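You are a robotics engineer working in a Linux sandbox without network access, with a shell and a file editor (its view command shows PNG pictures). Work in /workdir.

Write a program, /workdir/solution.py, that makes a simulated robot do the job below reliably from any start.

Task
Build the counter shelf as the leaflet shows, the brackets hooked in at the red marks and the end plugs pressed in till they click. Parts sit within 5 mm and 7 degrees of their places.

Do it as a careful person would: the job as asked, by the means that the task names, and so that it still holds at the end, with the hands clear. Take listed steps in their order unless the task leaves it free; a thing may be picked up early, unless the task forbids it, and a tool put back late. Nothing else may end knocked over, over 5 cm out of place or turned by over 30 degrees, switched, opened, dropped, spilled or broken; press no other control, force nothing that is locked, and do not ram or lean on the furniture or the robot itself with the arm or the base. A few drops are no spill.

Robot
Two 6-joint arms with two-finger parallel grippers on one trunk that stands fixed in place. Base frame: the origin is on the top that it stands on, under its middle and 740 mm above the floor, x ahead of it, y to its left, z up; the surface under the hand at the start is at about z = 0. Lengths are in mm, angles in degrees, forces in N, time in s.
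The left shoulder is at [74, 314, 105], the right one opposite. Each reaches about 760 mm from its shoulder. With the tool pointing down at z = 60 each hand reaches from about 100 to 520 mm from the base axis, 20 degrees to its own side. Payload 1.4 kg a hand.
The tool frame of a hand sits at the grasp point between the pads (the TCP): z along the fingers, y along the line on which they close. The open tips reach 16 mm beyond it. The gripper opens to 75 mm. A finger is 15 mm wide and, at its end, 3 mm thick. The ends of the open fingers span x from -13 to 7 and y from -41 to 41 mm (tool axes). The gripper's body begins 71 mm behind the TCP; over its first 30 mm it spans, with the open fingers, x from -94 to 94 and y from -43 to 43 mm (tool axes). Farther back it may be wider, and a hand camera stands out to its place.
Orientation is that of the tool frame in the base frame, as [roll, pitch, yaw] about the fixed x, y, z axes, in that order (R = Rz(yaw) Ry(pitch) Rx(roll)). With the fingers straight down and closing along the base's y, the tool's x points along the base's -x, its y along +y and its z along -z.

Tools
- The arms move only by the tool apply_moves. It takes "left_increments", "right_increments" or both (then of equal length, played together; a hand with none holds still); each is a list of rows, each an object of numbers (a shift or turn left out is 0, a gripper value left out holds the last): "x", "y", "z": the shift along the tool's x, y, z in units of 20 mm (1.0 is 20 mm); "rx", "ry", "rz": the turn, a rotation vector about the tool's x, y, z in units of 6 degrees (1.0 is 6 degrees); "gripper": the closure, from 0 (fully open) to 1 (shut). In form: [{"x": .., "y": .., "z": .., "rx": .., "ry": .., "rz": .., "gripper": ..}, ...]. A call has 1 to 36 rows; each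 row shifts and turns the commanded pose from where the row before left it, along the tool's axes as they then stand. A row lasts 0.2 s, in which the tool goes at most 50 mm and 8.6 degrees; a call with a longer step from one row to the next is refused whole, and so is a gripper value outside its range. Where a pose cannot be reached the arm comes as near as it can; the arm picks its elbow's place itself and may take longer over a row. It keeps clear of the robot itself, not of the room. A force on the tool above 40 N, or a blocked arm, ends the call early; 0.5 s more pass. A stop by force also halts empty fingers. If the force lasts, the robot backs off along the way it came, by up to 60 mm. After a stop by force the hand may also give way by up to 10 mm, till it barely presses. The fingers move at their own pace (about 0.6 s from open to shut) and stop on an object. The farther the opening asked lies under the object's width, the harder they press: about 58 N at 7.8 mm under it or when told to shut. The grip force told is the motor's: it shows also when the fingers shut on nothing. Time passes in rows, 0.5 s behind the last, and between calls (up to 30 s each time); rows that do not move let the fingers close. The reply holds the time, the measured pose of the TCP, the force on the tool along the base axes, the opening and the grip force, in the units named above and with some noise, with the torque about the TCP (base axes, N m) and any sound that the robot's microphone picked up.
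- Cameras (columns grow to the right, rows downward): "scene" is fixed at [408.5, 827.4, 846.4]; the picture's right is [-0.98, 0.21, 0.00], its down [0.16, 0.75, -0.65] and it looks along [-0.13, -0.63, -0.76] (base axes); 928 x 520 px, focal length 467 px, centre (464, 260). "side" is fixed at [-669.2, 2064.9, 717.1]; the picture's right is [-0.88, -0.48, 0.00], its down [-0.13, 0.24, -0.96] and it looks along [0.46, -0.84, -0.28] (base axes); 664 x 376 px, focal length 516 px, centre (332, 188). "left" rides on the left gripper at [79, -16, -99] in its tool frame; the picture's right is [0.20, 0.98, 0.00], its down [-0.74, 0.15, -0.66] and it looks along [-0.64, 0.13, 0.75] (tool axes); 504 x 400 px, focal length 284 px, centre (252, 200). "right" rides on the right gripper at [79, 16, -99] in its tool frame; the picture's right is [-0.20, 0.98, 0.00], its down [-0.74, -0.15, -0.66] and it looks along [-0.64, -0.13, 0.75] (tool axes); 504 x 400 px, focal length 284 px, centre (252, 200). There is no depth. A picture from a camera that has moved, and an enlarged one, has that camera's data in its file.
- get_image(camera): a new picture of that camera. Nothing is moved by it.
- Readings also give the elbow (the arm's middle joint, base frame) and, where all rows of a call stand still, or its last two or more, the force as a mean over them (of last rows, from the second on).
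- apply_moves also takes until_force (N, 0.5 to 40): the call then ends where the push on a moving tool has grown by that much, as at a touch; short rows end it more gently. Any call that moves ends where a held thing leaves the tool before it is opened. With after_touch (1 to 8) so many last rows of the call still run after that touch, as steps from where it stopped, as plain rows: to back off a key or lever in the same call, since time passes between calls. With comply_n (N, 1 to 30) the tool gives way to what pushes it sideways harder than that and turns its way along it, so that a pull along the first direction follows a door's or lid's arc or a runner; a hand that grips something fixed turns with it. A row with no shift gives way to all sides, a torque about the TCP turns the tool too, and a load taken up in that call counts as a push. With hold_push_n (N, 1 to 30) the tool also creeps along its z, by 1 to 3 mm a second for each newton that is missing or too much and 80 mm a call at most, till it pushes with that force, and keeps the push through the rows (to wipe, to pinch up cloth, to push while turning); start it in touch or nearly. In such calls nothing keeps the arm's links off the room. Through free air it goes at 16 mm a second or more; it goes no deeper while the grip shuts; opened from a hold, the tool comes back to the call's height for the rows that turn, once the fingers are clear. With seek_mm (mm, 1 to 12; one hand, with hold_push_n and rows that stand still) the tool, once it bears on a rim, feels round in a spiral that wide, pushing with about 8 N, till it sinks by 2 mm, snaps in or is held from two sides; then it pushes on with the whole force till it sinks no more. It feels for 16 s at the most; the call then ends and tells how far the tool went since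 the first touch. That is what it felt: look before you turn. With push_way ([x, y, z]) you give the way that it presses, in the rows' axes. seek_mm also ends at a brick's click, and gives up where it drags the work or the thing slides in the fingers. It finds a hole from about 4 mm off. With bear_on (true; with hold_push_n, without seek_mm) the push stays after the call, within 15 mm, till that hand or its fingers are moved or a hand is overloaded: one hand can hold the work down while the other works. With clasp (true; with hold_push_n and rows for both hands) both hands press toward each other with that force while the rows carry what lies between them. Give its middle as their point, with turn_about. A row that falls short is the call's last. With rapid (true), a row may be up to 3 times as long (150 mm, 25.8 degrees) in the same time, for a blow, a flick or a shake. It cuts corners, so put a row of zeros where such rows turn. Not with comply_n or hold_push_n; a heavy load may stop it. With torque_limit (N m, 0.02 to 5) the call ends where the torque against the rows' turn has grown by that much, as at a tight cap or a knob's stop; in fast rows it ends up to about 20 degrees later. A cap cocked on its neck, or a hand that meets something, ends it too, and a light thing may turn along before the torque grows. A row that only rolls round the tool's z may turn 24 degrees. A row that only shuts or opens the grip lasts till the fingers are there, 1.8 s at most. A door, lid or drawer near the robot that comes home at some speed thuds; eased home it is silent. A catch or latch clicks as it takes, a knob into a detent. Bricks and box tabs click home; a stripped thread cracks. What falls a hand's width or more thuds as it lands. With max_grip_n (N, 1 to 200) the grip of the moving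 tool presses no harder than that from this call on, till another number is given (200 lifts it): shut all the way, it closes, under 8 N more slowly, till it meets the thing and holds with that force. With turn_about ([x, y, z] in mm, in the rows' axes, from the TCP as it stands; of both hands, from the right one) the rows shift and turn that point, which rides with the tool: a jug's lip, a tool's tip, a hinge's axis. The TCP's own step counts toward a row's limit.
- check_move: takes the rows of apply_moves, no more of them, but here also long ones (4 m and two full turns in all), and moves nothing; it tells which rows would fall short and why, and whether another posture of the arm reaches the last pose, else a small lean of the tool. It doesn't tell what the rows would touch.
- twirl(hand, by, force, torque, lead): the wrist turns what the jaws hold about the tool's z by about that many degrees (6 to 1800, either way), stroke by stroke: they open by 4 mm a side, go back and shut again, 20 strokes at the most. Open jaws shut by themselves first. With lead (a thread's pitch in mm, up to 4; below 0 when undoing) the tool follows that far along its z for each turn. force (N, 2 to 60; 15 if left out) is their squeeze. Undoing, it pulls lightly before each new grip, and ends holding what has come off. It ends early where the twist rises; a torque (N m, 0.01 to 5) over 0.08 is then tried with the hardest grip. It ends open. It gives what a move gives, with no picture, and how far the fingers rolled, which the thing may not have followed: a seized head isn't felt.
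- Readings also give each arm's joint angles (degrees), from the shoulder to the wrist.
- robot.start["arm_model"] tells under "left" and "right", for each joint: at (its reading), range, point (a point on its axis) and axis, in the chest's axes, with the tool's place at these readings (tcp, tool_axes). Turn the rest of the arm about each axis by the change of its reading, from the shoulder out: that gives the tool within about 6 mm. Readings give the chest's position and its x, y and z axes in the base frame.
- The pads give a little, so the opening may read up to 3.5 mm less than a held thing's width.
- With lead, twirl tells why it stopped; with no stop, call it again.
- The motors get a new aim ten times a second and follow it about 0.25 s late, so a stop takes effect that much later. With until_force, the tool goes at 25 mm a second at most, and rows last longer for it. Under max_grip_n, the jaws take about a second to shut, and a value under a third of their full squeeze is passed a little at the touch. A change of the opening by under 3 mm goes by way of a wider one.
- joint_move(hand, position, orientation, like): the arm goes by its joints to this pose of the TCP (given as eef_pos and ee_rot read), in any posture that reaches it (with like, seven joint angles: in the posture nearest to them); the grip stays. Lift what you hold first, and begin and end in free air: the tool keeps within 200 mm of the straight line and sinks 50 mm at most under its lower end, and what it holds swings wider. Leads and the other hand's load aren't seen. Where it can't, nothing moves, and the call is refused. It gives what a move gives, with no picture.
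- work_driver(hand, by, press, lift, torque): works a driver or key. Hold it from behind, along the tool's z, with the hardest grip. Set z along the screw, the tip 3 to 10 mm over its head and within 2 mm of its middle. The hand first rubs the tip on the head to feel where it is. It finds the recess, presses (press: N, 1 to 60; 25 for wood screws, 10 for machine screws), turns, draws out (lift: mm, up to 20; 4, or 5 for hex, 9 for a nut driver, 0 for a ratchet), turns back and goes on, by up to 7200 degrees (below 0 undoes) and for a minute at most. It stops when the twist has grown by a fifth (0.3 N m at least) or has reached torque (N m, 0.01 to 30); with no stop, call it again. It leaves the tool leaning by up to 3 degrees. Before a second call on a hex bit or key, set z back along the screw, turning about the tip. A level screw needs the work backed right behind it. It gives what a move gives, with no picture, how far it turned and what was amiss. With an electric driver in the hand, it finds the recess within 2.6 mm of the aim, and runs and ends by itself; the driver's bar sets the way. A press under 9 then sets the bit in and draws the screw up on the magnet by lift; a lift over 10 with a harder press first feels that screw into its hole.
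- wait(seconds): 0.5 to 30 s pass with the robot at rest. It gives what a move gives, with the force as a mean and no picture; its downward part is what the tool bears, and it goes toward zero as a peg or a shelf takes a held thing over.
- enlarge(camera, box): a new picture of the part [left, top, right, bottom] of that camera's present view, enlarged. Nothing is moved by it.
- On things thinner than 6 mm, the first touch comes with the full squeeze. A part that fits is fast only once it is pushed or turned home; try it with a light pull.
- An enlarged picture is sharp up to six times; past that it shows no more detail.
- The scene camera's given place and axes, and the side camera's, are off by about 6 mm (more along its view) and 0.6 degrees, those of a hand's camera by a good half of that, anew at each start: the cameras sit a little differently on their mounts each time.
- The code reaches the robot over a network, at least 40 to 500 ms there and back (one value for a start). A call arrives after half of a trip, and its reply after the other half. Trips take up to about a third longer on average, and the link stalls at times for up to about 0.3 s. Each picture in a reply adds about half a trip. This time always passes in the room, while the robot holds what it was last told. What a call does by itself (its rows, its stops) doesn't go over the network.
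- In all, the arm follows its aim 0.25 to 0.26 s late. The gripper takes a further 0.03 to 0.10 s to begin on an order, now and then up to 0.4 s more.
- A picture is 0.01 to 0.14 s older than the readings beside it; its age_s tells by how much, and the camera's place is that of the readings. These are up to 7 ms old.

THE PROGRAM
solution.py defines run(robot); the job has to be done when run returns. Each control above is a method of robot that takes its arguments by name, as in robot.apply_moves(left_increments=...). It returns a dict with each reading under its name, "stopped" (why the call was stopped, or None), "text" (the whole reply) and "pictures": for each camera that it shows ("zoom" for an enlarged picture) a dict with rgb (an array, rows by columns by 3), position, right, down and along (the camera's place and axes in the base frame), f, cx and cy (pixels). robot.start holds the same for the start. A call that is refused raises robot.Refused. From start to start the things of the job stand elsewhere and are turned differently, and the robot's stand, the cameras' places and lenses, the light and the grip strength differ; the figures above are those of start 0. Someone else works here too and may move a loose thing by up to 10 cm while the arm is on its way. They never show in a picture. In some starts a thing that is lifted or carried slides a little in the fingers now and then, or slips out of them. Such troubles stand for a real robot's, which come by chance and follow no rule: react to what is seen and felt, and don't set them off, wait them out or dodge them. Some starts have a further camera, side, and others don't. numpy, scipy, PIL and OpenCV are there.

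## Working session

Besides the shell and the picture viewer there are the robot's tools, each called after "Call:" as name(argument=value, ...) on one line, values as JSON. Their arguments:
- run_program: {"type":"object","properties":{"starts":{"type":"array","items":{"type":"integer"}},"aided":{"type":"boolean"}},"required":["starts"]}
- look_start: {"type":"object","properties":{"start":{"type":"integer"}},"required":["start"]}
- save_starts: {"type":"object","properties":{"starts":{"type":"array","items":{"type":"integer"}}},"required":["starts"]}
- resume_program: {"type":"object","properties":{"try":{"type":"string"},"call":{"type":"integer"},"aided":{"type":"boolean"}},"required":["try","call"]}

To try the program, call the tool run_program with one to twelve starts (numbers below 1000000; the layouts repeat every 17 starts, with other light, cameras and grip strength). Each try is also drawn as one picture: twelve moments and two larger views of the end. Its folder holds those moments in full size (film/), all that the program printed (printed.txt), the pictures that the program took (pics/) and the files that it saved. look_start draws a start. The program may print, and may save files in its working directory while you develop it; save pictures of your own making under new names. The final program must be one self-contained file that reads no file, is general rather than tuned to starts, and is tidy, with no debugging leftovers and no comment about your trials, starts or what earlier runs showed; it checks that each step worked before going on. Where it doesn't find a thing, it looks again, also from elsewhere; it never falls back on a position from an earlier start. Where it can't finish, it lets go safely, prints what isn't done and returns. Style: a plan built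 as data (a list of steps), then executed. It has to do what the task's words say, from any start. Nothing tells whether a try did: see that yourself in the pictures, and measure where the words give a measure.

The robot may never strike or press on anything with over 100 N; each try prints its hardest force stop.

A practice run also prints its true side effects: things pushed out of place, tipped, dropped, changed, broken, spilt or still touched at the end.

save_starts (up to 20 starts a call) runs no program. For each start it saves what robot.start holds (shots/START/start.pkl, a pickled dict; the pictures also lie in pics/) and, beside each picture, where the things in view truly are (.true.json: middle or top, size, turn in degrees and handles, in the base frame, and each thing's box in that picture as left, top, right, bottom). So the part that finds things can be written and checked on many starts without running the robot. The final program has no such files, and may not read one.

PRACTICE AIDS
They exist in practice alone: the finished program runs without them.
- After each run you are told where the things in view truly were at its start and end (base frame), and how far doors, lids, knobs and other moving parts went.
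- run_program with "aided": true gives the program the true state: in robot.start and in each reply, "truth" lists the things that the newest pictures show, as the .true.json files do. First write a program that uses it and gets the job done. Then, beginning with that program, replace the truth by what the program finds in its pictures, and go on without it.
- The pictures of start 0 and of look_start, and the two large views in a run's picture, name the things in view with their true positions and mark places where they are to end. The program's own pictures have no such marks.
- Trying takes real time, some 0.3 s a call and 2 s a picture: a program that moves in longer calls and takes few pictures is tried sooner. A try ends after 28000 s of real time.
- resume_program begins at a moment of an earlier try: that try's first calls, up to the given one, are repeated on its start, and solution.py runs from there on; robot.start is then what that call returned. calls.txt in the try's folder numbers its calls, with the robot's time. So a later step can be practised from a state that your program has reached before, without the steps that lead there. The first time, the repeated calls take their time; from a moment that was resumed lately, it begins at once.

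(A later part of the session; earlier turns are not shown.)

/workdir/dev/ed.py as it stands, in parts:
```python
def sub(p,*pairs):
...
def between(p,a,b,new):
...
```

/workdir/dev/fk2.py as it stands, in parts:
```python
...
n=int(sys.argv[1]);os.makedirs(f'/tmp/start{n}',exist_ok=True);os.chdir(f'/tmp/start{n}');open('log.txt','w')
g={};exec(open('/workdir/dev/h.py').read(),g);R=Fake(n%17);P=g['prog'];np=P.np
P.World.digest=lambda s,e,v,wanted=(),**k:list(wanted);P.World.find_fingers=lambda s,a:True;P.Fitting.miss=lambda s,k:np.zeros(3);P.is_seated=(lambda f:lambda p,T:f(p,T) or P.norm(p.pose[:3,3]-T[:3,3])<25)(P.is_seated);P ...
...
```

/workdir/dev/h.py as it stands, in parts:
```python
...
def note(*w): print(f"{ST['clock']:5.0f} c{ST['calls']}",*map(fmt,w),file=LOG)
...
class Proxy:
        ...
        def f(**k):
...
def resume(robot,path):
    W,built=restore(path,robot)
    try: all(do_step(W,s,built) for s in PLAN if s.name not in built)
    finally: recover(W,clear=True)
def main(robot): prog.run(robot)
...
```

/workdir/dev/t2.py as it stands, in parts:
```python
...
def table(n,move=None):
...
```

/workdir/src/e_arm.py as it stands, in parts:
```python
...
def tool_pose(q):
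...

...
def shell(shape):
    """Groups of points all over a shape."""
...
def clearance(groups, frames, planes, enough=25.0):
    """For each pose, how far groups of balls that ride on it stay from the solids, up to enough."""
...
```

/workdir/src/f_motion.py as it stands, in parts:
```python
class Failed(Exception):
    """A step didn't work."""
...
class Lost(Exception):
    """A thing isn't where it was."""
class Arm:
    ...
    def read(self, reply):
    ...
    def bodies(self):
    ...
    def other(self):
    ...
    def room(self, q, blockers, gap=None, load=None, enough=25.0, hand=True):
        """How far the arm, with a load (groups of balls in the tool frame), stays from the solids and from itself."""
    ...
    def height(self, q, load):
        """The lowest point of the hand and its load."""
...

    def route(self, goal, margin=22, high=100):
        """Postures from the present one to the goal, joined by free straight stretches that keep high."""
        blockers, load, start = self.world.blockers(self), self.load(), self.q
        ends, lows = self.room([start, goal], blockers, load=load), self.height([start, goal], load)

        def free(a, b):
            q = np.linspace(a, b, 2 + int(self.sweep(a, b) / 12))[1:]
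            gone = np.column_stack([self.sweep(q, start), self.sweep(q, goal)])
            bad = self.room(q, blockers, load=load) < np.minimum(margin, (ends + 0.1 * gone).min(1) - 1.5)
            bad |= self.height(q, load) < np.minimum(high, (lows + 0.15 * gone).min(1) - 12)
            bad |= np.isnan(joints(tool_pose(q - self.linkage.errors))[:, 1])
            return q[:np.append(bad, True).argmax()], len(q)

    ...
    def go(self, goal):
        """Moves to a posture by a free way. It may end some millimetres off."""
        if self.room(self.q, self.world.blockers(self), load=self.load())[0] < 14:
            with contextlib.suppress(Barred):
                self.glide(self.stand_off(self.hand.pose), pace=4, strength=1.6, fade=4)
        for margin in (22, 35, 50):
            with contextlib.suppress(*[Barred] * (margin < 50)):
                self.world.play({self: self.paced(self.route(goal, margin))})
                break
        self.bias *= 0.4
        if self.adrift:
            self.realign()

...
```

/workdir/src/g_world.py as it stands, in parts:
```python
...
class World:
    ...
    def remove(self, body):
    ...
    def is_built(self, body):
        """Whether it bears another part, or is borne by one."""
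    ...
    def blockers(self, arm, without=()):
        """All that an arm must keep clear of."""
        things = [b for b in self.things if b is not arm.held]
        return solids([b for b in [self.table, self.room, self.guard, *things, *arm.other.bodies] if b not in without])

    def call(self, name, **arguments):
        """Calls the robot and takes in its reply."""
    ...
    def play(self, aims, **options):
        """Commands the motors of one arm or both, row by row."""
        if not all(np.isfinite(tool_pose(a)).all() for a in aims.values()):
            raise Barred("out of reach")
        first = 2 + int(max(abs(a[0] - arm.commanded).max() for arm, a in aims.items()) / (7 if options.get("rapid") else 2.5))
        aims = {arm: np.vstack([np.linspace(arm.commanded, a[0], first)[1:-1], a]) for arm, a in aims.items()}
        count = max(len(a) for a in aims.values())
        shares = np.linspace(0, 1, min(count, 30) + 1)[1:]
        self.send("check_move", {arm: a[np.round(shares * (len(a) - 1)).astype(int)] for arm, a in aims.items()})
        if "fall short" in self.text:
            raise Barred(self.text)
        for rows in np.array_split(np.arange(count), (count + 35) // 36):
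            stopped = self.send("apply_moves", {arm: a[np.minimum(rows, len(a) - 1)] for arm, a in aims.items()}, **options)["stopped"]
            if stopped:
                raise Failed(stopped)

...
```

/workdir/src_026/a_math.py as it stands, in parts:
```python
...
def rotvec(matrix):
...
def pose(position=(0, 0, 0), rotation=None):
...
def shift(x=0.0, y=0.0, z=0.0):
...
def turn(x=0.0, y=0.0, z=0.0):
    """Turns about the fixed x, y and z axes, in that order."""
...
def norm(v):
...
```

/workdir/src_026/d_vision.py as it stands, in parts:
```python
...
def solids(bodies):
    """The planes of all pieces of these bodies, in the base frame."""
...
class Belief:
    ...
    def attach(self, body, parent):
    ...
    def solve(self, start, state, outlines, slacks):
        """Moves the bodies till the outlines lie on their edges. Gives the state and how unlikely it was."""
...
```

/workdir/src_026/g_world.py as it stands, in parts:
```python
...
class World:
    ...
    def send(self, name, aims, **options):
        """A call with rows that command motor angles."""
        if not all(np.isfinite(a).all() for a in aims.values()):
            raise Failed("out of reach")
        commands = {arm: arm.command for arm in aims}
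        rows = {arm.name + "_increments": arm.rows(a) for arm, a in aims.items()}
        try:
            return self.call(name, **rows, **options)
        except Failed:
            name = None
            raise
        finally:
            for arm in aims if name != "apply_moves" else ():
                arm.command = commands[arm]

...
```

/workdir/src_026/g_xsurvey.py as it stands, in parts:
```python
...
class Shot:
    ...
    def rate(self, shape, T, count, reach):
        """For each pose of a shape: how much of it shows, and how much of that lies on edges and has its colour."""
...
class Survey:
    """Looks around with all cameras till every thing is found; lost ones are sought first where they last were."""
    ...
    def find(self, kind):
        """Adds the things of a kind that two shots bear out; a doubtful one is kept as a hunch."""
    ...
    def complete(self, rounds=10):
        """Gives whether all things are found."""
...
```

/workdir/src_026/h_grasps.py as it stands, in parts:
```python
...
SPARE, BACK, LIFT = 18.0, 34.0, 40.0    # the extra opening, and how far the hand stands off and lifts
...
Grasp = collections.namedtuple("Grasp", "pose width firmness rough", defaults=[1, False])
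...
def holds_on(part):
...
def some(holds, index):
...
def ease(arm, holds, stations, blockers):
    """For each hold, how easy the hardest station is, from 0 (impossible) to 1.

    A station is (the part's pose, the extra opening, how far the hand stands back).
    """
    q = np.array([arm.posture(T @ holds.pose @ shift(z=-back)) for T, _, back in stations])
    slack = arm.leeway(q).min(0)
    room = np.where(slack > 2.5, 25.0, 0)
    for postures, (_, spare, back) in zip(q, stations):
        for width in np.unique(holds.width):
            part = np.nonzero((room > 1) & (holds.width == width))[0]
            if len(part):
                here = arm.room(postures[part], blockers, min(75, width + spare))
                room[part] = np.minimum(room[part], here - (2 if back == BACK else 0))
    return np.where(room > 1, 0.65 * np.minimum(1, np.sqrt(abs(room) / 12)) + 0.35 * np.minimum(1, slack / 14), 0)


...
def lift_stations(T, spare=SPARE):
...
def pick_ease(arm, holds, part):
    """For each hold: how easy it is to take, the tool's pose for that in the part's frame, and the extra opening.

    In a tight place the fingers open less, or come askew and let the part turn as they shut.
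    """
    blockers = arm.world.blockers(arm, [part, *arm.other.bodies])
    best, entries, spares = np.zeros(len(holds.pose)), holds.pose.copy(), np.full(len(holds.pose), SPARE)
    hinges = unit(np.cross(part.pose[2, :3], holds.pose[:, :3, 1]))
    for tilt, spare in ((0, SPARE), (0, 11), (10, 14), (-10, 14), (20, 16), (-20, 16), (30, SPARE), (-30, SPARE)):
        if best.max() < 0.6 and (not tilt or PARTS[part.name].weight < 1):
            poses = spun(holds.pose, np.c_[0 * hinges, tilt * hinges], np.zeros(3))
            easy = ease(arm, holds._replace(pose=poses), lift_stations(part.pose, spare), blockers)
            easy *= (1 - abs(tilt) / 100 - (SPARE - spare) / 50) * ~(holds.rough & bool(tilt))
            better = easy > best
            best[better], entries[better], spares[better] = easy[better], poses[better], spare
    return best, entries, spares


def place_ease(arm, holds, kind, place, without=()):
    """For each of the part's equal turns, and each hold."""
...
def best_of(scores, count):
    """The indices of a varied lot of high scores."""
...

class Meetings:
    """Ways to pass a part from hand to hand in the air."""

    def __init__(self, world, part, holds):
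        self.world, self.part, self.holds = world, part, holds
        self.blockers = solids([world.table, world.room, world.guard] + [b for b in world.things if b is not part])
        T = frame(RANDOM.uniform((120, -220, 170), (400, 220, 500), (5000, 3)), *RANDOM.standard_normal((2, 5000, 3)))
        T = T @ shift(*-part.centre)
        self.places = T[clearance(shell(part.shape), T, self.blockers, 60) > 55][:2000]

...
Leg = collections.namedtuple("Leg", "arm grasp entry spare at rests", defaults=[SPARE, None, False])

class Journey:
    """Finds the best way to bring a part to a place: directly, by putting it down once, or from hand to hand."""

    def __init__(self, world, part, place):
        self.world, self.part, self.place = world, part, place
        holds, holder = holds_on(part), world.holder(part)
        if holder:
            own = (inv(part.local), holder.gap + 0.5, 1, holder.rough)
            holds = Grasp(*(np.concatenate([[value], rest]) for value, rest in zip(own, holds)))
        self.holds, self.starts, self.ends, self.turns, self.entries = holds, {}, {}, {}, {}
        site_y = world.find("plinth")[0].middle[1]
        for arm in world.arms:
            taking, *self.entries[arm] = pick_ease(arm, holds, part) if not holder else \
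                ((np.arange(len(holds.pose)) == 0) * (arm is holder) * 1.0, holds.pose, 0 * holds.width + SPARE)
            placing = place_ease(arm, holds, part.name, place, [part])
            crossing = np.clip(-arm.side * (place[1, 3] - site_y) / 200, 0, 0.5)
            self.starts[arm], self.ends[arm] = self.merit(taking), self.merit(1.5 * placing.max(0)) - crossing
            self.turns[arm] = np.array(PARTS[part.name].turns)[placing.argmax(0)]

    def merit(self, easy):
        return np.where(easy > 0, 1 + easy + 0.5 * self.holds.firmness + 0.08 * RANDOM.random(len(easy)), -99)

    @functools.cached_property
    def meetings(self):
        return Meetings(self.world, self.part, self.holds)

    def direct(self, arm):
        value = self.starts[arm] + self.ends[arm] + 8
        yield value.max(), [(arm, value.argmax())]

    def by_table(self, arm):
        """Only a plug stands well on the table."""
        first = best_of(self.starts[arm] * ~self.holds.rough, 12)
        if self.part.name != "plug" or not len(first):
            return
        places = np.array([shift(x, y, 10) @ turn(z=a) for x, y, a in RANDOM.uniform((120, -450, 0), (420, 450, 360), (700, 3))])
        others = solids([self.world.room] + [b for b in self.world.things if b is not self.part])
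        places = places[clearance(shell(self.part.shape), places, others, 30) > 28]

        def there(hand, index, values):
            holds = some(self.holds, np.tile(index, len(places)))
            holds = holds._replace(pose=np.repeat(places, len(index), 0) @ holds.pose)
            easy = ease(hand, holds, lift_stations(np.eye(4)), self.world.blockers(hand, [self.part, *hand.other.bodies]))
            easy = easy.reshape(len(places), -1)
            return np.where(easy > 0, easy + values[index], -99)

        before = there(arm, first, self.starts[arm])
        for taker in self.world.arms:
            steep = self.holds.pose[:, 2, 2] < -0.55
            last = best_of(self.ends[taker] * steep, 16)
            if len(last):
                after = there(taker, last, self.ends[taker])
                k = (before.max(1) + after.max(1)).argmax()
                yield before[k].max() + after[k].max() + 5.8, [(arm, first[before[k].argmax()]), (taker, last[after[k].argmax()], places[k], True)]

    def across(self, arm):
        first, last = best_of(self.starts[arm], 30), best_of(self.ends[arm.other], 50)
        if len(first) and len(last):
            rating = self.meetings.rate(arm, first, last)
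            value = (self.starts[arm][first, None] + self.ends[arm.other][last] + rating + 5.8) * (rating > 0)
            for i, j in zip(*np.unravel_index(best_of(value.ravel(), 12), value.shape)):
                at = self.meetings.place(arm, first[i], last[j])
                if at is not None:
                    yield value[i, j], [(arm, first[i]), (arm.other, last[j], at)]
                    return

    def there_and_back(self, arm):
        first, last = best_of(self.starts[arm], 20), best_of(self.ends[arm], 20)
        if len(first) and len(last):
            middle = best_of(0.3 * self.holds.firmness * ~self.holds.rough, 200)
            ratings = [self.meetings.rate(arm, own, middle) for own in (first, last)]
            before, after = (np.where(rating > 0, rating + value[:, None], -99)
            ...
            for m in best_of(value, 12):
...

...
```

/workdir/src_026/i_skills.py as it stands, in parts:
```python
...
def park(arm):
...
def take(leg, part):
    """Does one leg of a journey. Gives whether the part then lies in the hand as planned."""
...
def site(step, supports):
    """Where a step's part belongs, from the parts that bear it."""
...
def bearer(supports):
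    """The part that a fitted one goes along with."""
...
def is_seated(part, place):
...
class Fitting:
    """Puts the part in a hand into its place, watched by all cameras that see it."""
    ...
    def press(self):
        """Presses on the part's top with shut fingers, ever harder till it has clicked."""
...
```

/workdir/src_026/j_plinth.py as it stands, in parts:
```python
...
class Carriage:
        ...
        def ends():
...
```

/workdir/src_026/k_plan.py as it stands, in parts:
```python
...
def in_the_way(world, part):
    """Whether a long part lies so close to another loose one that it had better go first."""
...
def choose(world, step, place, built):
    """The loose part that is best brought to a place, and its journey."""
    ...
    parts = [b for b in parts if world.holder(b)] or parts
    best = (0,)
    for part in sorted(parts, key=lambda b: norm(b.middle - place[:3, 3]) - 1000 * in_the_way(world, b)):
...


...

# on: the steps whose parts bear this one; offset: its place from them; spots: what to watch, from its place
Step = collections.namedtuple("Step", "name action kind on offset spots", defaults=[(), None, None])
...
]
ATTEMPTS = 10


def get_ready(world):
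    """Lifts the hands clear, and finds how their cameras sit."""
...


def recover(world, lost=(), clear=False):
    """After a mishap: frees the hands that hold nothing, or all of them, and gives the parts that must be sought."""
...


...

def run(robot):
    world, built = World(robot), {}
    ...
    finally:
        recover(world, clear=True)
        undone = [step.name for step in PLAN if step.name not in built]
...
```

```bash
cd /workdir; cat > /tmp/e2.py <<'E'
exec(open('/workdir/dev/ed.py').read())
sub('g_world.py','np.isfinite(tool_pose(a)).all()','np.isfinite(a).all()',
'''        return solids([b for b in [self.table, self.room, self.guard, *things, *arm.other.bodies] if b not in without])
''','''        links = solids([b for b in arm.other.links if b not in without]) - (0, 0, 0, 10)
        return np.vstack([links, solids([b for b in [self.table, self.room, self.guard, *things, *arm.other.bodies[:4]] if b not in without])])
''')
sub('f_motion.py',
'ends, lows = self.room([start, goal], blockers, load=load), self.height([start, goal], load)','ends, lows = self.room([start, goal], blockers, None, load, margin + 3), self.height([start, goal], load)',
'bad = self.room(q, blockers, load=load) < ','bad = self.room(q, blockers, None, load, margin + 3) < ',
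'def route(self, goal, margin=22, high=100)','def route(self, goal, margin, high=100)',
'for margin in (22, 35, 50):','for margin in (22, 30, 40):','(margin < 50)','(margin < 40)')
sub('h_grasps.py',
'room = np.where(slack > 2.5, 25.0, 0)','room = np.where(slack > 3.5, 25.0, 0)',
'''    return np.where(room > 1, 0.65 * np.minimum(1, np.sqrt(abs(room) / 12)) + 0.35 * np.minimum(1, slack / 14), 0)
''','''    easy = 0.65 * np.minimum(1, np.sqrt(abs(room) / 12)) + 0.35 * np.minimum(1, slack / 14)
    return np.where(room > 1, easy * np.minimum(1, slack / 8), 0)


def stretch(arm, tools):
    """What it costs to have the hand far out, or close to the other shoulder."""
    out = norm(tools[..., :2, 3] - arm.shoulder[:2, 3])
    near = norm(tools[..., :3, 3] - 166 * tools[..., :3, 2] - arm.other.shoulder[:3, 3])
    return np.clip((out - 480) / 100, 0, 1.5) + np.clip((290 - near) / 80, 0, 2)
''',
'''            easy *= (1 - abs(tilt) / 100 - (SPARE - spare) / 50) * ~(holds.rough & bool(tilt))
''','''            easy *= (1 - abs(tilt) / 50 - (SPARE - spare) / 50) * ~(holds.rough & bool(tilt))
''',
'(400, 220, 500), (5000, 3)','(400, 220, 440), (5000, 3)')
between('h_grasps.py','        site_y = world.find','    @functools.cached_property\n    def meetings','''        for arm in world.arms:
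            if holder:
                self.starts[arm] = np.where((np.arange(len(holds.pose)) == 0) & (arm is holder), 2.5, -99)
                self.entries[arm] = holds.pose, 0 * holds.width + SPARE
            else:
                taking, entries, spares = pick_ease(arm, holds, part)
                askew = norm(rotvec(np.linalg.solve(entries, holds.pose)))
                self.starts[arm] = self.merit(arm, taking, part.pose) - askew / 25
                self.entries[arm] = entries, spares
            placing = place_ease(arm, holds, part.name, place, [part])
            placing = np.array([self.merit(arm, 1.5 * easy, place @ turn(z=angle)) for easy, angle in zip(placing, PARTS[part.name].turns)])
            self.ends[arm], self.turns[arm] = placing.max(0), np.array(PARTS[part.name].turns)[placing.argmax(0)]

    def merit(self, arm, easy, T):
        """What each hold is worth on the part at a pose; less if it is like one with which the step went wrong."""
        holds, mishaps = self.holds, [leg.grasp.pose for leg in self.world.mishaps if leg.arm is arm]
        blame = sum(0.2 + 0.7 * np.exp(-(abs(holds.pose - G) * (1, 1, 1, 0.02)).sum((1, 2)) ** 2) for G in mishaps)
        value = 1 + easy + 0.7 * holds.firmness - 0.2 - stretch(arm, T @ holds.pose) - blame + 0.08 * RANDOM.random(len(easy))
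        return np.where(easy > 0, np.maximum(value, 0.1 * np.exp(value - 0.1)) if False else value, -99)

''')
sub('h_grasps.py','np.maximum(value, 0.1 * np.exp(value - 0.1)) if False else value','value')
E
python3 /tmp/e2.py; grep -n "best_of" src/*.py
```

```text
src/h_grasps.py:120:def best_of(scores, count):
src/h_grasps.py:155:        for T in self.places[best_of((slack > 7) * (np.minimum(slack, 25) / 25 + 1 - self.places[:, 2, 3] / 600), 25)]:
src/h_grasps.py:209:        first = best_of(self.starts[arm] * ~self.holds.rough, 12)
src/h_grasps.py:226:            last = best_of(self.ends[taker] * steep, 16)
src/h_grasps.py:233:        first, last = best_of(self.starts[arm], 30), best_of(self.ends[arm.other], 50)
src/h_grasps.py:237:            for i, j in zip(*np.unravel_index(best_of(value.ravel(), 12), value.shape)):
src/h_grasps.py:244:        first, last = best_of(self.starts[arm], 20), best_of(self.ends[arm], 20)
src/h_grasps.py:246:            middle = best_of(0.3 * self.holds.firmness * ~self.holds.rough, 200)
src/h_grasps.py:251:            for m in best_of(value, 12):
src/j_plinth.py:107:                return path, {arm: some(self.holds, k) for arm, k in zip(self.world.arms, np.unravel_index(best_of(3 * value.ravel(), 1)[0], value.shape))}
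```

```bash
cd /workdir; cat > /tmp/e3.py <<'E'
exec(open('/workdir/dev/ed.py').read())
between('h_grasps.py','def best_of(','class Meetings','''def cost_of(easy):
    return np.where(easy > 0, 1 - easy, np.inf)


def cheapest(costs, count):
    """The indices of a varied lot of low costs."""
    order = np.argsort(costs + 0.35 * RANDOM.random(len(costs)))
    return order[np.isfinite(costs[order])][:count]


''')
sub('h_grasps.py','best_of((slack > 7) * (np.minimum(slack, 25) / 25 + 1 - self.places[:, 2, 3] / 600), 25)',
 'cheapest(cost_of((slack > 7) * np.minimum(slack / 25, 1)) + self.places[:, 2, 3] / 500, 25)')
between('h_grasps.py','class Journey',None,'''class Journey:
    """Finds the best way to bring a part to a place: directly, by putting it down once, or from hand to hand."""

    def __init__(self, world, part, place):
        self.world, self.part, self.place = world, part, place
        holds, holder = holds_on(part), world.holder(part)
        if holder:
            own = (inv(part.local), holder.gap + 0.5, 1, holder.rough)
            holds = Grasp(*(np.concatenate([[value], rest]) for value, rest in zip(own, holds)))
        self.holds, self.starts, self.ends, self.turns, self.entries = holds, {}, {}, {}, {}
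        for arm in world.arms:
            if holder:
                self.starts[arm] = cost_of((np.arange(len(holds.pose)) == 0) * (arm is holder))
                self.entries[arm] = holds.pose, 0 * holds.width + SPARE
            else:
                taking, entries, spares = pick_ease(arm, holds, part)
                askew = norm(rotvec(np.linalg.solve(entries, holds.pose)))
                self.starts[arm] = cost_of(taking) + self.drawbacks(arm, part.pose) + askew / 25
                self.entries[arm] = entries, spares
            turns = np.array(PARTS[part.name].turns)
            costs = 1.5 * cost_of(place_ease(arm, holds, part.name, place, [part])) + [self.drawbacks(arm, place @ turn(z=a)) for a in turns]
            self.ends[arm], self.turns[arm] = costs.min(0), turns[costs.argmin(0)]

    def drawbacks(self, arm, T):
        """What each hold costs on the part at a pose; more if it is like one with which this step went wrong."""
        holds, mishaps = self.holds, [leg.grasp.pose for leg in self.world.mishaps if leg.arm is arm]
        blame = sum(0.2 + 0.7 * np.exp(-(abs(holds.pose - G) * (1, 1, 1, 0.02)).sum((1, 2)) ** 2) for G in mishaps)
        return 0.7 * (1 - holds.firmness) + stretch(arm, T @ holds.pose) + blame + 0.08 * RANDOM.random(len(holds.pose))

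    @functools.cached_property
    def meetings(self):
        return Meetings(self.world, self.part, self.holds)

    def direct(self, arm):
        cost = self.starts[arm] + self.ends[arm]
        yield cost.min(), [(arm, cost.argmin())]

    def by_table(self, arm):
        """Only a plug stands well on the table."""
        first = cheapest(self.starts[arm], 12)
        if self.part.name != "plug" or not len(first):
            return
        places = np.array([shift(x, y, 10) @ turn(z=a) for x, y, a in RANDOM.uniform((120, -450, 0), (420, 450, 360), (700, 3))])
        others = solids([self.world.room] + [b for b in self.world.things if b is not self.part])
        places = places[clearance(shell(self.part.shape), places, others, 30) > 28]

        def there(hand, index, costs):
            holds = some(self.holds, np.tile(index, len(places)))
            holds = holds._replace(pose=np.repeat(places, len(index), 0) @ holds.pose)
            easy = ease(hand, holds, lift_stations(np.eye(4)), self.world.blockers(hand, [self.part, *hand.other.bodies]))
            return (cost_of(easy) + stretch(hand, holds.pose)).reshape(len(places), -1) + costs[index]

        before = there(arm, first, self.starts[arm])
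        for taker in self.world.arms:
            last = cheapest(self.ends[taker] + cost_of(self.holds.pose[:, 2, 2] < -0.55), 16)
            if len(last):
                after = there(taker, last, self.ends[taker])
                k = (before.min(1) + after.min(1)).argmin()
                yield before[k].min() + after[k].min() + 0.3, [(arm, first[before[k].argmin()]), (taker, last[after[k].argmin()], places[k], True)]

    def across(self, arm):
        first, last = cheapest(self.starts[arm], 30), cheapest(self.ends[arm.other], 50)
        if len(first) and len(last):
            cost = self.starts[arm][first, None] + self.ends[arm.other][last] + cost_of(self.meetings.rate(arm, first, last)) + 1
            for i, j in zip(*np.unravel_index(cheapest(cost.ravel(), 12), cost.shape)):
                at = self.meetings.place(arm, first[i], last[j])
                if at is not None:
                    yield cost[i, j], [(arm, first[i]), (arm.other, last[j], at)]
                    return

    def there_and_back(self, arm):
        first, last = cheapest(self.starts[arm], 20), cheapest(self.ends[arm], 20)
        if len(first) and len(last):
            weakness = 0.5 * (1 - self.holds.firmness) + cost_of(~self.holds.rough)
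            middle = cheapest(0.6 * weakness, 200)
            before, after = (cost_of(self.meetings.rate(arm, own, middle)) + costs[own, None]
                             for own, costs in ((first, self.starts[arm]), (last, self.ends[arm])))
            cost = before.min(0) + after.min(0) + weakness[middle] + 2
            for m in cheapest(cost, 12):
                i, j = first[before[:, m].argmin()], last[after[:, m].argmin()]
                at = [self.meetings.place(arm, k, middle[m]) for k in (i, j)]
                if at[0] is not None and at[1] is not None:
                    yield cost[m], [(arm, i), (arm.other, middle[m], at[0]), (arm, j, at[1])]
                    return

    def best(self):
        """Its cost (infinite if there is none), its legs, and the place in the turn that suits."""
        cost, legs = np.inf, None
        for way, enough in ((self.direct, 1.4), (self.by_table, 1.8), (self.across, 2.9), (self.there_and_back, np.inf)):
            cost, legs = min([(cost, legs)] + [found for arm in self.world.arms for found in way(arm)], key=lambda f: f[0])
            if cost < enough:
                (arm, k), *later = legs
                plan = [Leg(arm, some(self.holds, k), *(values[k] for values in self.entries[arm]))]
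                for arm, k, *rest in later:
                    plan.append(Leg(arm, some(self.holds, k), self.holds.pose[k], SPARE, *rest))
                return cost, plan, self.place @ turn(z=self.turns[arm][k])
        return cost, None, None
''')
sub('j_plinth.py','best_of(3 * value.ravel(), 1)[0]','cheapest(3 * cost_of(value.ravel()), 1)[0]')
between('k_plan.py','    best = (0,)','# on: the steps','''    best = (np.inf,)
    for part in sorted(parts, key=lambda b: norm(b.middle - place[:3, 3]) - 1000 * in_the_way(world, b)):
        if best[0] > 1:
            cost, legs, turned = Journey(world, part, place).best()
            note(part.middle, cost, [leg.arm.name for leg in legs or []])
            best = min(best, (cost - 1.5 * in_the_way(world, part), part, legs, turned), key=lambda b: b[0])
    if best[0] == np.inf:
        raise Lost(*[b for b in parts if not world.holder(b)])
    return best[1:]


def fit_part(world, step, built):
    """Brings a part to its place and puts it in, unless one sits there already."""
    supports = [built[name] for name in step.on]
    place = site(step, supports)
    for part in world.find(step.kind):
        if not world.holder(part) and is_seated(part, place):
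            world.belief.attach(part, bearer(supports))
            built[step.name] = part
            return
    part, legs, place = choose(world, step, place, built)
    try:
        for leg in legs:
            if not take(leg, part):
                return
        fitting = Fitting(leg.arm, step, supports, place)
        fitting.run()
    except (Failed, Lost):
        world.mishaps.append(leg)
        raise
    built[step.name] = part
    if step.kind == "plug" and not any(fitting.press() for _ in range(3)):
        print(f"The {step.name} is in, but no click was heard.")
    for arm in (leg.arm.other, leg.arm):
        park(arm)


''')
between('k_plan.py','ATTEMPTS =','def get_ready','ATTEMPTS, FAILURES = 20, 9\n\n\n')
between('k_plan.py','def recover(','def run(','''def recover(world, lost=(), clear=()):
    """After a mishap: puts down held parts of the kinds to clear, takes free hands away, and gives the parts to seek."""
    lost = list(lost)

    def attempt(action, *arguments):
        try:
            action(*arguments)
        except Failed:
            pass
        except Lost as loss:
            lost.extend(loss.args)

    attempt(lambda: world.call("wait", seconds=0.5))
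    for arm in world.arms:
        if arm.held and arm.held.name in clear:
            lost.append(arm.held)
            attempt(set_aside, arm)
    for arm in world.arms:
        if arm.shut and not arm.held:
            attempt(let_go, arm)
    lost = [b for b in world.things if b in lost and not world.holder(b) and not world.is_built(b)]
    for arm in world.arms * 2:
        if not arm.held:
            attempt(park, arm)
    fixtures = [b for b in world.things if b.name in FIXTURES[:3] and b not in lost]
    for eye in (world, *world.arms):
        attempt(world.look, eye, fixtures)
    for part in lost:
        if part in world.things:
            world.remove(part)
    return lost


def do_step(world, step, built):
    """Tries a step till it is done. Gives whether it is."""
    lost, failures, world.mishaps = [], 0, []
    for attempt in range(ATTEMPTS):
        note("=====", step.name, attempt)
        try:
            if lost or all(b in built.values() for b in world.find(step.kind)):
                Survey(world, lost).complete()
                lost = []
                for arm in world.arms:
                    park(arm)
            if all(b in built.values() for b in world.find(step.kind)):
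                raise Failed(f"no {step.kind} is to be seen")
            step.action(world, step, built)
        except (Failed, Lost) as failure:
            note("FAILED", failure)
            failures += 1
            lost = recover(world, failure.args if isinstance(failure, Lost) else (), ("upright", "rail", "plug") * (failures % 4 == 0))
        if step.name in built or failures == FAILURES:
            break
    return step.name in built


''')
sub('k_plan.py','recover(world, clear=True)','recover(world, clear=PARTS)')
sub('dev/h.py','recover(W,clear=True)','recover(W,clear=PARTS)')
E
python3 /tmp/e3.py; cat src/g_xsurvey.py
```

```text
# ---------------------------------------------------------------------------
# Finding things: many placings of a shape are tried against several pictures
# ---------------------------------------------------------------------------

# count: how many there are; reach: the mm by which a first guess may be off; tries: how many guesses that takes;
# proof: the share of its edges that must show; probes: points of it that are grey; zone: for the large things, the
# least and the most of x, y and yaw
Stock = collections.namedtuple("Stock", "count reach tries proof probes zone", defaults=[None, None])
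STOCK = {"left tray": Stock(1, 12, 12000, 0.45, grid(0, (-140, 140), 8), ((230, 100, -125), (500, 700, -55))),
         "right tray": Stock(1, 12, 12000, 0.45, grid(0, (-140, 140), 8), ((230, -650, -125), (500, -50, -55))),
         "plinth": Stock(1, 9, 25000, 0.48, grid((-SOCKET_X, SOCKET_X), SOCKET_Y, 45), ((120, -220, 0), (400, 320, 360))),
         "upright": Stock(2, 8, 30000, 0.55), "board": Stock(2, 10, 30000, 0.55), "rail": Stock(2, 8, 10000, 0.55),
         "bracket": Stock(4, 7, 30000, 0.56), "plug": Stock(2, 4, 40000, 0.64)}
TRAYS = ("left tray", "right tray")


def holders(kind, tray):
    """Where a tray's holders would keep the parts of a kind."""
    s = 1 if tray == "left tray" else -1
    return {"upright": [shift(78 * s, -140, 28) @ turn(x=-90)],
            "board": [pose((-83 * s, 0, 56), rot(120 * unit((-1, s, -s))))],
            "rail": [shift(-25 * s, 20, 18) @ turn(z=90)],
            "bracket": [shift(25 * s, y, 56) for y in (-20, 135)]}.get(kind, [])


@functools.cache
def loaded(tray):
    """The shape of a tray with the two large parts in it."""
    pieces, marks = [piece for piece in SHAPES[tray].pieces if piece[0][:, 2].max() < 16], []
    for kind in ("upright", "board"):
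        (T,) = holders(kind, tray)
        pieces += [(apply(T, corners), *rest) for corners, *rest in SHAPES[kind].pieces]
        marks += [(apply(T, outline), T[:3, :3] @ normal, colour) for outline, normal, colour in SHAPES[kind].marks if colour]
    return Shape(pieces, marks)


@functools.cache
def rests(kind):
    """The poses in which a part can lie on a level surface, its middle over the origin."""
    shape, found = SHAPES[kind], [np.eye(4)] * (kind != "board")
    hull, middle = ConvexHull(shape.corners), shape.skin.mean(0)
    for plane in np.unique(hull.equations.round(3), axis=0):
        foot = middle - (plane[:3] @ middle + plane[3] + 0.2) * plane[:3]
        if (hull.equations[:, :3] @ foot + hull.equations[:, 3]).max() < 0 and norm(foot - middle) < 30:
            if all(T[2, :3] @ plane[:3] > -0.99 for T in found):
                found.append(inv(frame((0, 0, 0), -plane[:3], (0.3, 1, 0.2))))
    return [shift(*-apply(T, shape.centre)[:2], -apply(T, shape.corners)[:, 2].min()) @ T for T in found]


def bulk(shape):
    """Points all over a shape and within it."""
    return np.vstack([shell(shape), 0.55 * shell(shape) + np.r_[0.45 * shape.centre, 0]])


def spun(T, twists, centre):
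    """Poses turned about a point of theirs and shifted."""
    R, pivot = Rotation.from_rotvec(np.radians(twists[:, 3:])).as_matrix(), T[:, :3, :3] @ centre + T[:, :3, 3]
    result = T.copy()
    result[:, :3, :3] = R @ T[:, :3, :3]
    result[:, :3, 3] = pivot + twists[:, :3] - result[:, :3, :3] @ centre
    return result


class Shot:
    """A view that is kept, with the robot as it stood in it."""

    STEP, FAR = 4, 3000

    def __init__(self, view, robot):
        self.view, self.noted = view, []
        self.robot = [Body(b.name, b.shape, inv(view.camera.pose) @ b.pose, view.camera) for b in robot]
        columns, rows = np.meshgrid(*(np.arange(0, n, self.STEP) + self.STEP / 2 - 0.5 for n in view.size))
        self.rays = np.dstack([(np.dstack([columns, rows]) - view.centre) / view.f, np.ones(rows.shape)])
        self.depth = np.full(rows.shape, self.FAR, np.float32)

    def shadow(self, body):
        """The depth at which a body stands in each part of the picture."""
        C, depth = self.view.camera.pose, np.full_like(self.depth, self.FAR)
        for corners, planes in zip((p[0] for p in body.shape.pieces), solids([body])):
            pixels, depths = self.view.project(apply(body.pose, corners))
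            if depths.max() > 1:
                (left, top), (right, bottom) = np.clip([pixels.min(0) / self.STEP, pixels.max(0) / self.STEP + 1], 0, 999).astype(int)
                rays, part = self.rays[top:bottom, left:right], depth[top:bottom, left:right]
                own = planes @ C
                slope = np.tensordot(own[:, :3], rays, (1, 2)) + 1e-9
                at = -own[:, 3, None, None] / slope
                enters, leaves = np.where(slope < 0, at, -np.inf).max(0), np.where(slope > 0, at, np.inf).min(0)
                part[:] = np.where((enters < leaves) & (enters > 0), np.minimum(part, enters), part)
        return depth

    def screen(self, things):
        """Takes note of what is known to stand in the picture."""
        for body in [b for b in self.robot + things if b not in self.noted]:
            self.depth = np.minimum(self.depth, self.shadow(body))
            if body.name not in ("link", "finger"):
                self.view.claim(Outline(self.view, body, screens(self.robot + things), 9000))
            self.noted.append(body)

    def locate(self, p, slack):
        """For points in the camera's frame (3 x ...): their places in the picture's maps, and which of them show."""
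        view, z = self.view, np.maximum(p[2], 1)
        u, v = ((p[k] * (view.f / z) + np.float32(view.centre[k] + 0.5)).astype(np.int32) for k in (0, 1))
        shown = (u >= 2) & (u < view.size[0] - 2) & (v >= 2) & (v < view.size[1] - 2)
        shown &= z < self.depth.ravel().take(v // self.STEP * self.depth.shape[1] + u // self.STEP, mode="clip") + slack
        return v * view.size[0] + u, shown

    def tint(self, points, colour):
        """How well points agree with a colour, and which of them show."""
        at, shown = self.locate(apply(inv(self.view.camera.pose), points).T, 6)
        return self.view.colour[colour].ravel().take(at, mode="clip") / 255, shown

    def rate(self, shape, T, count, reach):
        """For each pose of a shape: how much of it shows, and how much of that lies on edges and has its colour."""
        view, f4 = self.view, np.float32
        M = (inv(view.camera.pose) @ T).astype(f4)
        R, t = M[:, :3, :3].transpose(1, 0, 2), M[:, :3, 3].T[:, :, None]
        eye = -(R * t).sum(0)
        long = np.nonzero(shape.length > min(8, 1.5 * reach))[0]
        k = long[np.linspace(0, len(long) - 1, count).astype(int)]
        p, way = R @ shape.point[k].T.astype(f4) + t, R @ shape.way[k].T.astype(f4)
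        front1, front2 = (eye @ n[k].T.astype(f4) > (n * shape.point)[k].sum(1).astype(f4) for n in (shape.n1, shape.n2))
        du, dv = (way[j] - p[j] / p[2] * way[2] for j in (0, 1))
        layer = (np.arctan2(du, -dv) * f4(BINS / np.pi) + f4(BINS + 0.5)).astype(np.int32) % BINS
        at, shown = self.locate(p, 3 + reach)
        shown &= view.claimed.ravel().take(at, mode="clip") == 0
        scale = view.f / np.maximum(M[:, 2, 3:], 60)
        weight = np.where(front1 & front2, f4(0.45), front1 | front2) * shown * np.minimum(np.hypot(du, dv), 1)
        distance = view.distance.ravel().take(layer * view.size.prod() + at, mode="clip") / (3 + 2 * reach * scale)
        near = (weight / (1 + distance * distance)).sum(1)
        k = slice(count // 2)
        at, shown = self.locate(R @ shape.skin[k].T.astype(f4) + t, 3 + reach)
        shown &= eye @ shape.skin_normal[k].T.astype(f4) > (shape.skin_normal * shape.skin)[k].sum(1).astype(f4)
        tint = shown * np.where(shape.skin_colour[k] == RED, f4(3), f4(1))
        hue = (view.colour.ravel().take(shape.skin_colour[k] * view.size.prod() + at, mode="clip") * tint).sum(1) / 255
        worth = np.minimum(scale[:, 0] * shape.radius / 25, 1) / count
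        return worth * weight.sum(1), worth * near * (0.25 + 0.75 * (hue + 0.7) / (tint.sum(1) + 1))


def rating(shots, shape, T, count, reach):
    """By how much poses of a shape agree with the shots, beyond chance."""
    shown, agreed = np.zeros((2, len(T)))
    middles = T[:, :3, :3] @ shape.centre + T[:, :3, 3]
    for shot in shots:
        pixels, depth = shot.view.project(middles)
        index = np.nonzero(shot.view.shows(pixels, -0.5 * shape.radius * shot.view.f / np.maximum(depth, 100)[:, None]))[0]
        for part in np.array_split(index, 1 + len(index) * count // 100000) if len(index) else ():
            more = shot.rate(shape, T[part], count, reach)
            shown[part], agreed[part] = shown[part] + more[0], agreed[part] + more[1]
    return (agreed - (0.2 + 0.014 * reach) * shown) / (shown + 0.4) ** 0.7


def distinct(shape, T, scores, apart, count, crowd):
    """The best poses that differ by some mm, with no more than a crowd of them in one spot."""
    order = np.argsort(-scores)[:12000]
    ends = np.vstack([shape.centre, shape.centre + np.diag(np.ptp(shape.corners, axis=0)) / 2])
    marks = (T[order, :3, :3] @ ends.T + T[order, :3, 3:]).transpose(2, 1, 0).astype(np.float32)
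    room, kept = np.full(len(order), crowd), []
    while (room > 0).any() and len(kept) < count:
        kept.append((room > 0).argmax())
        away = abs(marks - marks[:, :, kept[-1], None]).max(1)
        room -= (away[0] < 12 + 0.2 * shape.radius) + crowd * (away.max(0) <= apart)
    return order[kept]


def search(shots, shape, T, reach, merit, wobble, spots=18):
    """The best placings of a shape and their scores. The most promising of many poses climb, from coarse to fine."""
    points, count, size = 36, 260, np.ptp(shape.corners, axis=0)
    T = T[distinct(shape, T, rating(shots, shape, T, points, reach) + merit(T, reach), reach, count, count // spots)]
    while reach > 0.8:
        spread = 0.55 * reach * np.r_[1, 1, wobble, np.degrees(np.r_[wobble, wobble, 1] / shape.radius)]
        twists = spread * RANDOM.standard_normal((len(T), 7000 // count, 6))
        twists[:, :6], points, reach = 0, min(points + 12, 110), 0.75 * reach
        twists[:, 1:6, :3] = RANDOM.normal(0, 0.12 * size.max(), (len(T), 5, 1)) * T[:, None, :3, size.argmax()]
        tries = spun(np.repeat(T, twists.shape[1], 0), twists.reshape(-1, 6), shape.centre)
        best = np.argsort(-rating(shots, shape, tries, points, reach).reshape(len(T), -1))[:, :4]
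        mean = spun(T, np.take_along_axis(twists, best[..., None], 1).mean(1), shape.centre)
        T = np.stack([mean, tries[best[:, 0] + twists.shape[1] * np.arange(len(T))]], 1).reshape(-1, 4, 4)
        scores = rating(shots, shape, T, points, reach) + merit(T, reach)
        better = scores.reshape(-1, 2).argmax(1) + np.arange(0, len(T), 2)
        count = max(50, int(0.7 * count))
        best = better[distinct(shape, T[better], scores[better], reach, count, max(5, count // spots))]
        T, scores = T[best], scores[best]
        leaders = distinct(shape, T, scores, 1, 8, 1)
        if reach > 1.5 and wobble > 0.3:
            turns = [(0, 0, 0, 0, 0, angle) for angle in (90, 180) for _ in leaders]
            T = np.vstack([T, spun(np.tile(T[leaders], (2, 1, 1)), np.array(turns, float), shape.centre)])
    return T[leaders], scores[leaders]


class Survey:
    """Looks around with all cameras till every thing is found; lost ones are sought first where they last were."""

    def __init__(self, world, lost=()):
        self.world, self.lost, self.shots, self.hunches = world, lost, [], []
        self.points = grid(range(60, 631, 30), range(-720, 781, 30), 20)
        self.covered, self.round = np.zeros(len(self.points)), 0

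    def missing(self):
        return [kind for kind, stock in STOCK.items() if len(self.world.find(kind)) < stock.count]

    def likelihood(self, points, kinds):
        """How likely it is that a missing thing of these kinds lies at each of some points. A tray brings half the kit."""
        def around(middle, x, y):
            return np.exp(-0.5 * (((points - middle)[:, :2] / (x, y)) ** 4).sum(1))

        world = self.world
        zones = [np.array(STOCK[kind].zone)[:, :2] for kind in kinds if STOCK[kind].zone]
        value = 0.01 + sum(2 * around((*zone.mean(0), 0), *np.ptp(zone, axis=0) / 2.5) for zone in zones)
        trays = [b.middle for b in world.things if b.name in TRAYS]
        for tray in trays:
            own = collections.Counter(b.name for b in world.things if norm(b.origin - tray) <= norm(b.origin - trays).min())
            lacking = any(own[kind] < STOCK[kind].count / 2 for kind in kinds if not STOCK[kind].zone)
            value += around(tray - (15, 0, 0), 260, 200) * (1 if lacking and not self.lost else 0.08)
        value += sum(2 * around(b.middle, 110, 110) for b in self.lost if b.name in kinds)
        return value * (world.room.shape.depth(points) > 0 if world.find("leaflet") else 1)

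    def worth(self):
        """What a look at each point of the table is worth now."""
        worth = self.likelihood(self.points, self.missing()) * (0.02 + np.exp(-1.5 * self.covered))
        for middle in self.hunches:
            worth[norm(self.points - middle).argmin()] += 0.2 * worth.sum()
        return worth

    def shoot(self, eye, spot=None, width=None):
        world = self.world
        view = world.view(eye, spot, width)
        for body in [b for b in world.things if b.name not in FIXTURES and b.parent is None]:
            world.belief.loosen(body, (0.35, 0.15))
        world.digest(eye, view)
        if eye is not world:
            view.camera = Body(eye.name, parent=eye.camera)
            world.belief.loosen(view.camera, (0.1, 0.02))
            world.belief.attach(view.camera, None)
        self.covered += view.sight(self.points, screens(world.scenery(eye)))
        self.shots.append(Shot(view, [b for b in world.scenery(eye) if b not in world.things]))
        alike = [shot for shot in self.shots if (shot.view.camera is world.camera) == (eye is world)]
        if len(alike) > (4 if eye is world else 10):
            self.discard(alike[0])

    def discard(self, shot):
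        self.shots.remove(shot)
        if shot.view.camera is not self.world.camera:
            self.world.belief.forget(shot.view.camera)

    def look_from_afar(self):
        """Enlarges the part of the scene camera's view that is worth most."""
        world, points = self.world, self.points
        worth = self.worth() * (world.lens.sight(points, screens(world.scenery(world))) > 0)
        spot = max(points[np.argsort(-worth)[:200:4]], key=lambda point: worth @ (norm(points - point) < 220))
        self.shoot(world, spot, 400)

    def look_from_near(self):
        """Brings the camera of a free hand to where it is worth most."""
        worth = self.worth()
        choices = [c for arm in self.world.arms if not arm.held for c in self.world.lookouts(arm, self.points, worth)]
        for _, arm, q in sorted(choices, key=lambda choice: -choice[0]):
            if self.world.send_to(arm, [q]):
                self.shoot(arm)
                for middle in [m for m in self.hunches if arm.lens.sight(m[None], screens(arm.fingers))[0]][:2]:
                    self.shoot(arm, middle, 170)
                return

    def verdict(self, body):
        """How well the shots bear a thing out, with and without the edges of known things, and from how many places."""
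        results = []
        for fresh in (True, False):
            outlines = [Outline(shot.view, body, screens(self.world.things + shot.robot), fresh=fresh) for shot in self.shots]
            outlines = [o for o in outlines if o.weight.sum() > 2]
            for outline in outlines:
                outline.collect(5)
            outlines = sorted(outlines, key=lambda o: support([o]))[len(outlines) // 4:]
            results.append((support(outlines), len({tuple(o.view.camera.pose[:3, 3] // 30) for o in outlines if support([o]) > 0.45})))
        return min(results)

    def levels(self, points):
        """The height of the surface that bears a thing at each of some points."""
        heights = np.zeros(len(points))
        for body in self.world.things:
            corners = apply(body.pose, body.shape.pieces[0][0])
            if np.ptp(corners[:, 2]) < 25 and body.shape.radius > 150 and body.name != "upright":
                top = corners[:, 2].max()
                inside = (solids([body])[0] @ (np.c_[points[:, :2], points[:, :2] * 0] + (0, 0, top - 4, 1)).T).max(0) < 0
                heights[inside & ((top < 25) | (RANDOM.random(len(points)) < 0.4))] = top
        return heights

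    def tinted(self, points, colour):
        """How far the shots agree that points have a colour."""
        tint = shown = 0
        for shot in self.shots:
            value, shows = shot.tint(points, colour)
            tint, shown = tint + value * shows, shown + shows
        return (tint + 0.1) / (shown + 0.5)

    def bareness(self, points):
        """How far the table is free of grey things around some points."""
        grey = cv2.blur(self.tinted(grid(range(0, 700, 10), range(-800, 900, 10), 0), GREY).reshape(70, -1), (9, 9))
        rows, columns = np.clip((points[:, :2] + (5, 805)) // 10, 0, (69, 169)).astype(int).T
        return (1 - grey[rows, columns]) ** 2

    def guesses(self, kind, spots=None):
        """Poses in which a thing may lie, anywhere or around some spots, drawn where the shots show its colour."""
        stock, shape, poses = STOCK[kind], SHAPES[kind], np.array(rests(kind))
        for shot in self.shots:
            shot.screen(self.world.things)
        count = (6 if kind != "plinth" else 12) * stock.tries
        if stock.zone:
            places, rest = RANDOM.uniform(*stock.zone, (count, 3)), np.zeros(count, int)
            yaws, places[:, 2] = places[:, 2].copy(), 0
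            spin = Rotation.from_euler("z", yaws[:, None], degrees=True)
            odds = np.prod([self.tinted(places + spin.apply(probe), GREY) ** 2 for probe in stock.probes], 0)
        else:
            odds = self.likelihood(self.points, [kind]) * (self.covered > 0)
            if spots is None:
                places = RANDOM.choice(self.points, count, p=odds / odds.sum()) + RANDOM.uniform(-15, 15, (count, 3))
            else:
                places = RANDOM.choice(spots, stock.tries) + RANDOM.normal(0, 0.25 * shape.radius, (stock.tries, 3))
            count = len(places)
            yaws, places[:, 2] = RANDOM.uniform(0, 360, count), self.levels(places)
            rest = RANDOM.integers(len(poses), size=count) * ((kind != "plug") | (RANDOM.random(count) < 0.4))
            odds = self.tinted(places + (poses[:, :3, :3] @ shape.centre + poses[:, :3, 3])[rest], shape.skin_colour[0]) ** 5
            odds *= 1 + 12 * self.bareness(places)
        k = np.argsort(RANDOM.exponential(size=count) / odds)[:stock.tries]
        T = spun(poses[rest[k]], np.column_stack([places[k], np.zeros((len(k), 2)), yaws[k]]), shape.centre)
        return np.vstack([T] + [[b.pose @ H] for b in self.world.things if b.name in TRAYS for H in holders(kind, b.name)])

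    def bear_out(self, bodies, shots):
        for shot in shots:
            self.world.belief.fit(shot.view, bodies, self.world.things + shot.robot, tries=1500, count=2)

    def face_up(self, rail):
        """Turns a rail over if its pegs show on the other side of the bar."""
        over = rail.pose @ shift(z=20) @ turn(x=180)
        bar, votes = solids([rail])[:1], []
        for T in (rail.pose, over):
            pegs, vote = apply(T, grid((-PEG_X, PEG_X), (-1, 1), (-3, -5))), 0
            for shot in self.shots:
                eye, (tint, shown) = shot.view.camera.pose[:3, 3], shot.tint(pegs, GREEN)
                apart = ~hidden(eye, 2 * pegs - eye, (bar - (0, 0, 0, 1.5), np.array([[*rail.middle, 130]])))
                vote += (tint - 0.4) @ (shown & apart)
            votes.append(vote + 0.5 * T[2, 2])
        note("pegs", np.array(votes))
        if votes[1] > votes[0]:
            rail.pose = over

    def find_tray(self, kind):
        """Looks for a loaded tray in the newest shot, whose camera may still be well off."""
        world, shot = self.world, self.shots[-1]
        wobble = 0.1 if shot.view.camera is world.camera else 0.6
        found = search([shot], loaded(kind), self.guesses(kind), STOCK[kind].reach, lambda T, reach: 0, wobble)
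        for T, score in list(zip(*found))[:2]:
            start = world.belief.snapshot()
            bodies = [world.add(kind, level(*T[:2, 3], 0, heading(T)), (15, 15, 0.3, 0.1, 0.1, 2.5))]
            for part in ("upright", "board"):
                bodies.append(world.add(part, holders(part, kind)[0], (1, 0.4), bodies[0]))
            self.bear_out(bodies, self.shots[::-1])
            verdicts = [self.verdict(b) for b in bodies]
            note("tray", kind, bodies[0].middle, heading(T), score, np.array(verdicts))
            if all(good for _, good in verdicts[1:]) and np.mean([v[0] for v in verdicts]) > 0.5:
                for body in bodies[1:]:
                    world.belief.attach(body, None)
                return
            for body in bodies:
                world.remove(body)
            world.belief.restore(start)

    def find_leaflet(self):
        """It stands between the trays, just before the wall."""
        world = self.world
        for body in world.find("leaflet"):
            world.remove(body)
        x, y, _ = np.mean([b.middle for b in world.things if b.name in TRAYS], 0)
        leaflet = world.add("leaflet", level(x + 130, y, 0, -90), (8, 8, 0.3, 0.1, 0.1, 1.5))
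        self.bear_out([leaflet], self.shots)
        note("leaflet", leaflet.middle, heading(leaflet.pose), *self.verdict(leaflet))
        world.set_wall()

    def candidates(self, kind):
        """Poses in which a missing thing seems to lie. For the small parts the best spots are searched again."""
        world, stock, shape = self.world, STOCK[kind], SHAPES[kind]
        earlier = np.reshape([b.pose for b in self.lost if b.name == kind], (-1, 4, 4))

        def merit(T, reach):
            """A thing mostly stands upright on something; a patch of its colour amid bare table speaks for it."""
            middles = T[:, :3, :3] @ shape.centre + T[:, :3, 3]
            room = clearance(bulk(shape), T, solids([world.table, *world.things]), 10.0) if len(T) < 1000 else 0
            there = (abs(T[:, None] - earlier)[:, :, :3].max(3).max(2) < 4).any(1)
            return (0.2 * self.bareness(middles) * self.tinted(middles, shape.pieces[0][1]) + 0.04 * (T[:, 2, 2] > 0.9)
                    - 0.03 * np.maximum(0, abs(room) - 1 - 0.5 * reach) * ~there)

        T, scores = search(self.shots, shape, np.vstack([self.guesses(kind), earlier]), stock.reach, merit, 0.1 if stock.zone else 0.6)
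        if kind in ("bracket", "plug"):
            best = T[:stock.count - len(world.find(kind)) + 1]
            more = self.guesses(kind, best[:, :3, :3] @ shape.centre + best[:, :3, 3])
            more = search(self.shots, shape, more, 0.7 * stock.reach, merit, 0.6, len(best) + 1)
            T, scores = np.vstack([T, more[0]]), np.r_[scores, more[1]]
        return [T[k] for k in distinct(shape, T, scores, 3, stock.count + 6, 3) if scores[k] > 0.16]

    def place(self, kind, T):
        """Adds a thing, fitted to the shots. One that seems to rest on the table is taken to."""
        shape, spread = SHAPES[kind], (1.5, 2)
        up = max((rest[2, :3] for rest in rests(kind)), key=lambda up: up @ T[2, :3])
        flat = nudged(T, np.r_[0, 0, 0, np.degrees(np.cross(T[:3, :3] @ up, (0, 0, 1)))], apply(T, shape.centre))
        height = apply(flat, shape.corners)[:, 2].min()
        if STOCK[kind].zone or (up @ T[2, :3] > 0.985 and height < 4.5):
            T, spread = shift(z=-height) @ flat, (3, 3, 0.3, 0.1, 0.1, 1) if STOCK[kind].zone else (1.5, 1.5, 0.5, 0.7, 0.7, 2)
        body = self.world.add(kind, T, spread)
        self.bear_out([body], self.shots)
        if kind == "rail":
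            self.face_up(body)
        return body

    def find(self, kind):
        """Adds the things of a kind that two shots bear out; a doubtful one is kept as a hunch."""
        world, stock, trials = self.world, STOCK[kind], []
        for T in self.candidates(kind):
            start, body = world.belief.snapshot(), self.place(kind, T)
            trials.append((*self.verdict(body), body))
            note("try", kind, body.middle, body.pose[2, :3], heading(body.pose, 1), *trials[-1][:2])
            world.remove(body)
            world.belief.restore(start)
        taken = []
        for share, good, body in sorted(trials, key=lambda trial: -trial[0]):
            if kind in self.missing() and clearance(bulk(body.shape), body.pose, solids(world.things + taken))[0] > -3:
                if share > stock.proof * (1 - 0.015 * self.round) and good > 1:
                    self.place(kind, body.pose)
                elif share > 0.8 * stock.proof and len(taken) < stock.count - len(world.find(kind)):
                    taken.append(body)
        self.hunches += [body.middle for body in taken if kind in self.missing()]

    def complete(self, rounds=10):
        """Gives whether all things are found."""
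        world = self.world
        try:
            for self.round in range(rounds):
                for look in (self.look_from_afar, self.look_from_near):
                    look()
                    for kind in TRAYS if not world.find("leaflet") else ():
                        if kind in self.missing():
                            self.find_tray(kind)
                if (not world.find("leaflet") or (self.round == 2 and not world.find("plinth"))) and not set(TRAYS) & set(self.missing()):
                    self.find_leaflet()
                if self.round >= (1 if self.lost else 2) and world.find("leaflet"):
                    self.hunches = []
                    for kind in self.missing():
                        self.find(kind)
                    if not self.missing():
                        break
        finally:
            for shot in list(self.shots):
                self.discard(shot)
            world.belief.cov[:len(world.first_doubt), :len(world.first_doubt)] += 0.02 * world.first_doubt
        return not self.missing()
```

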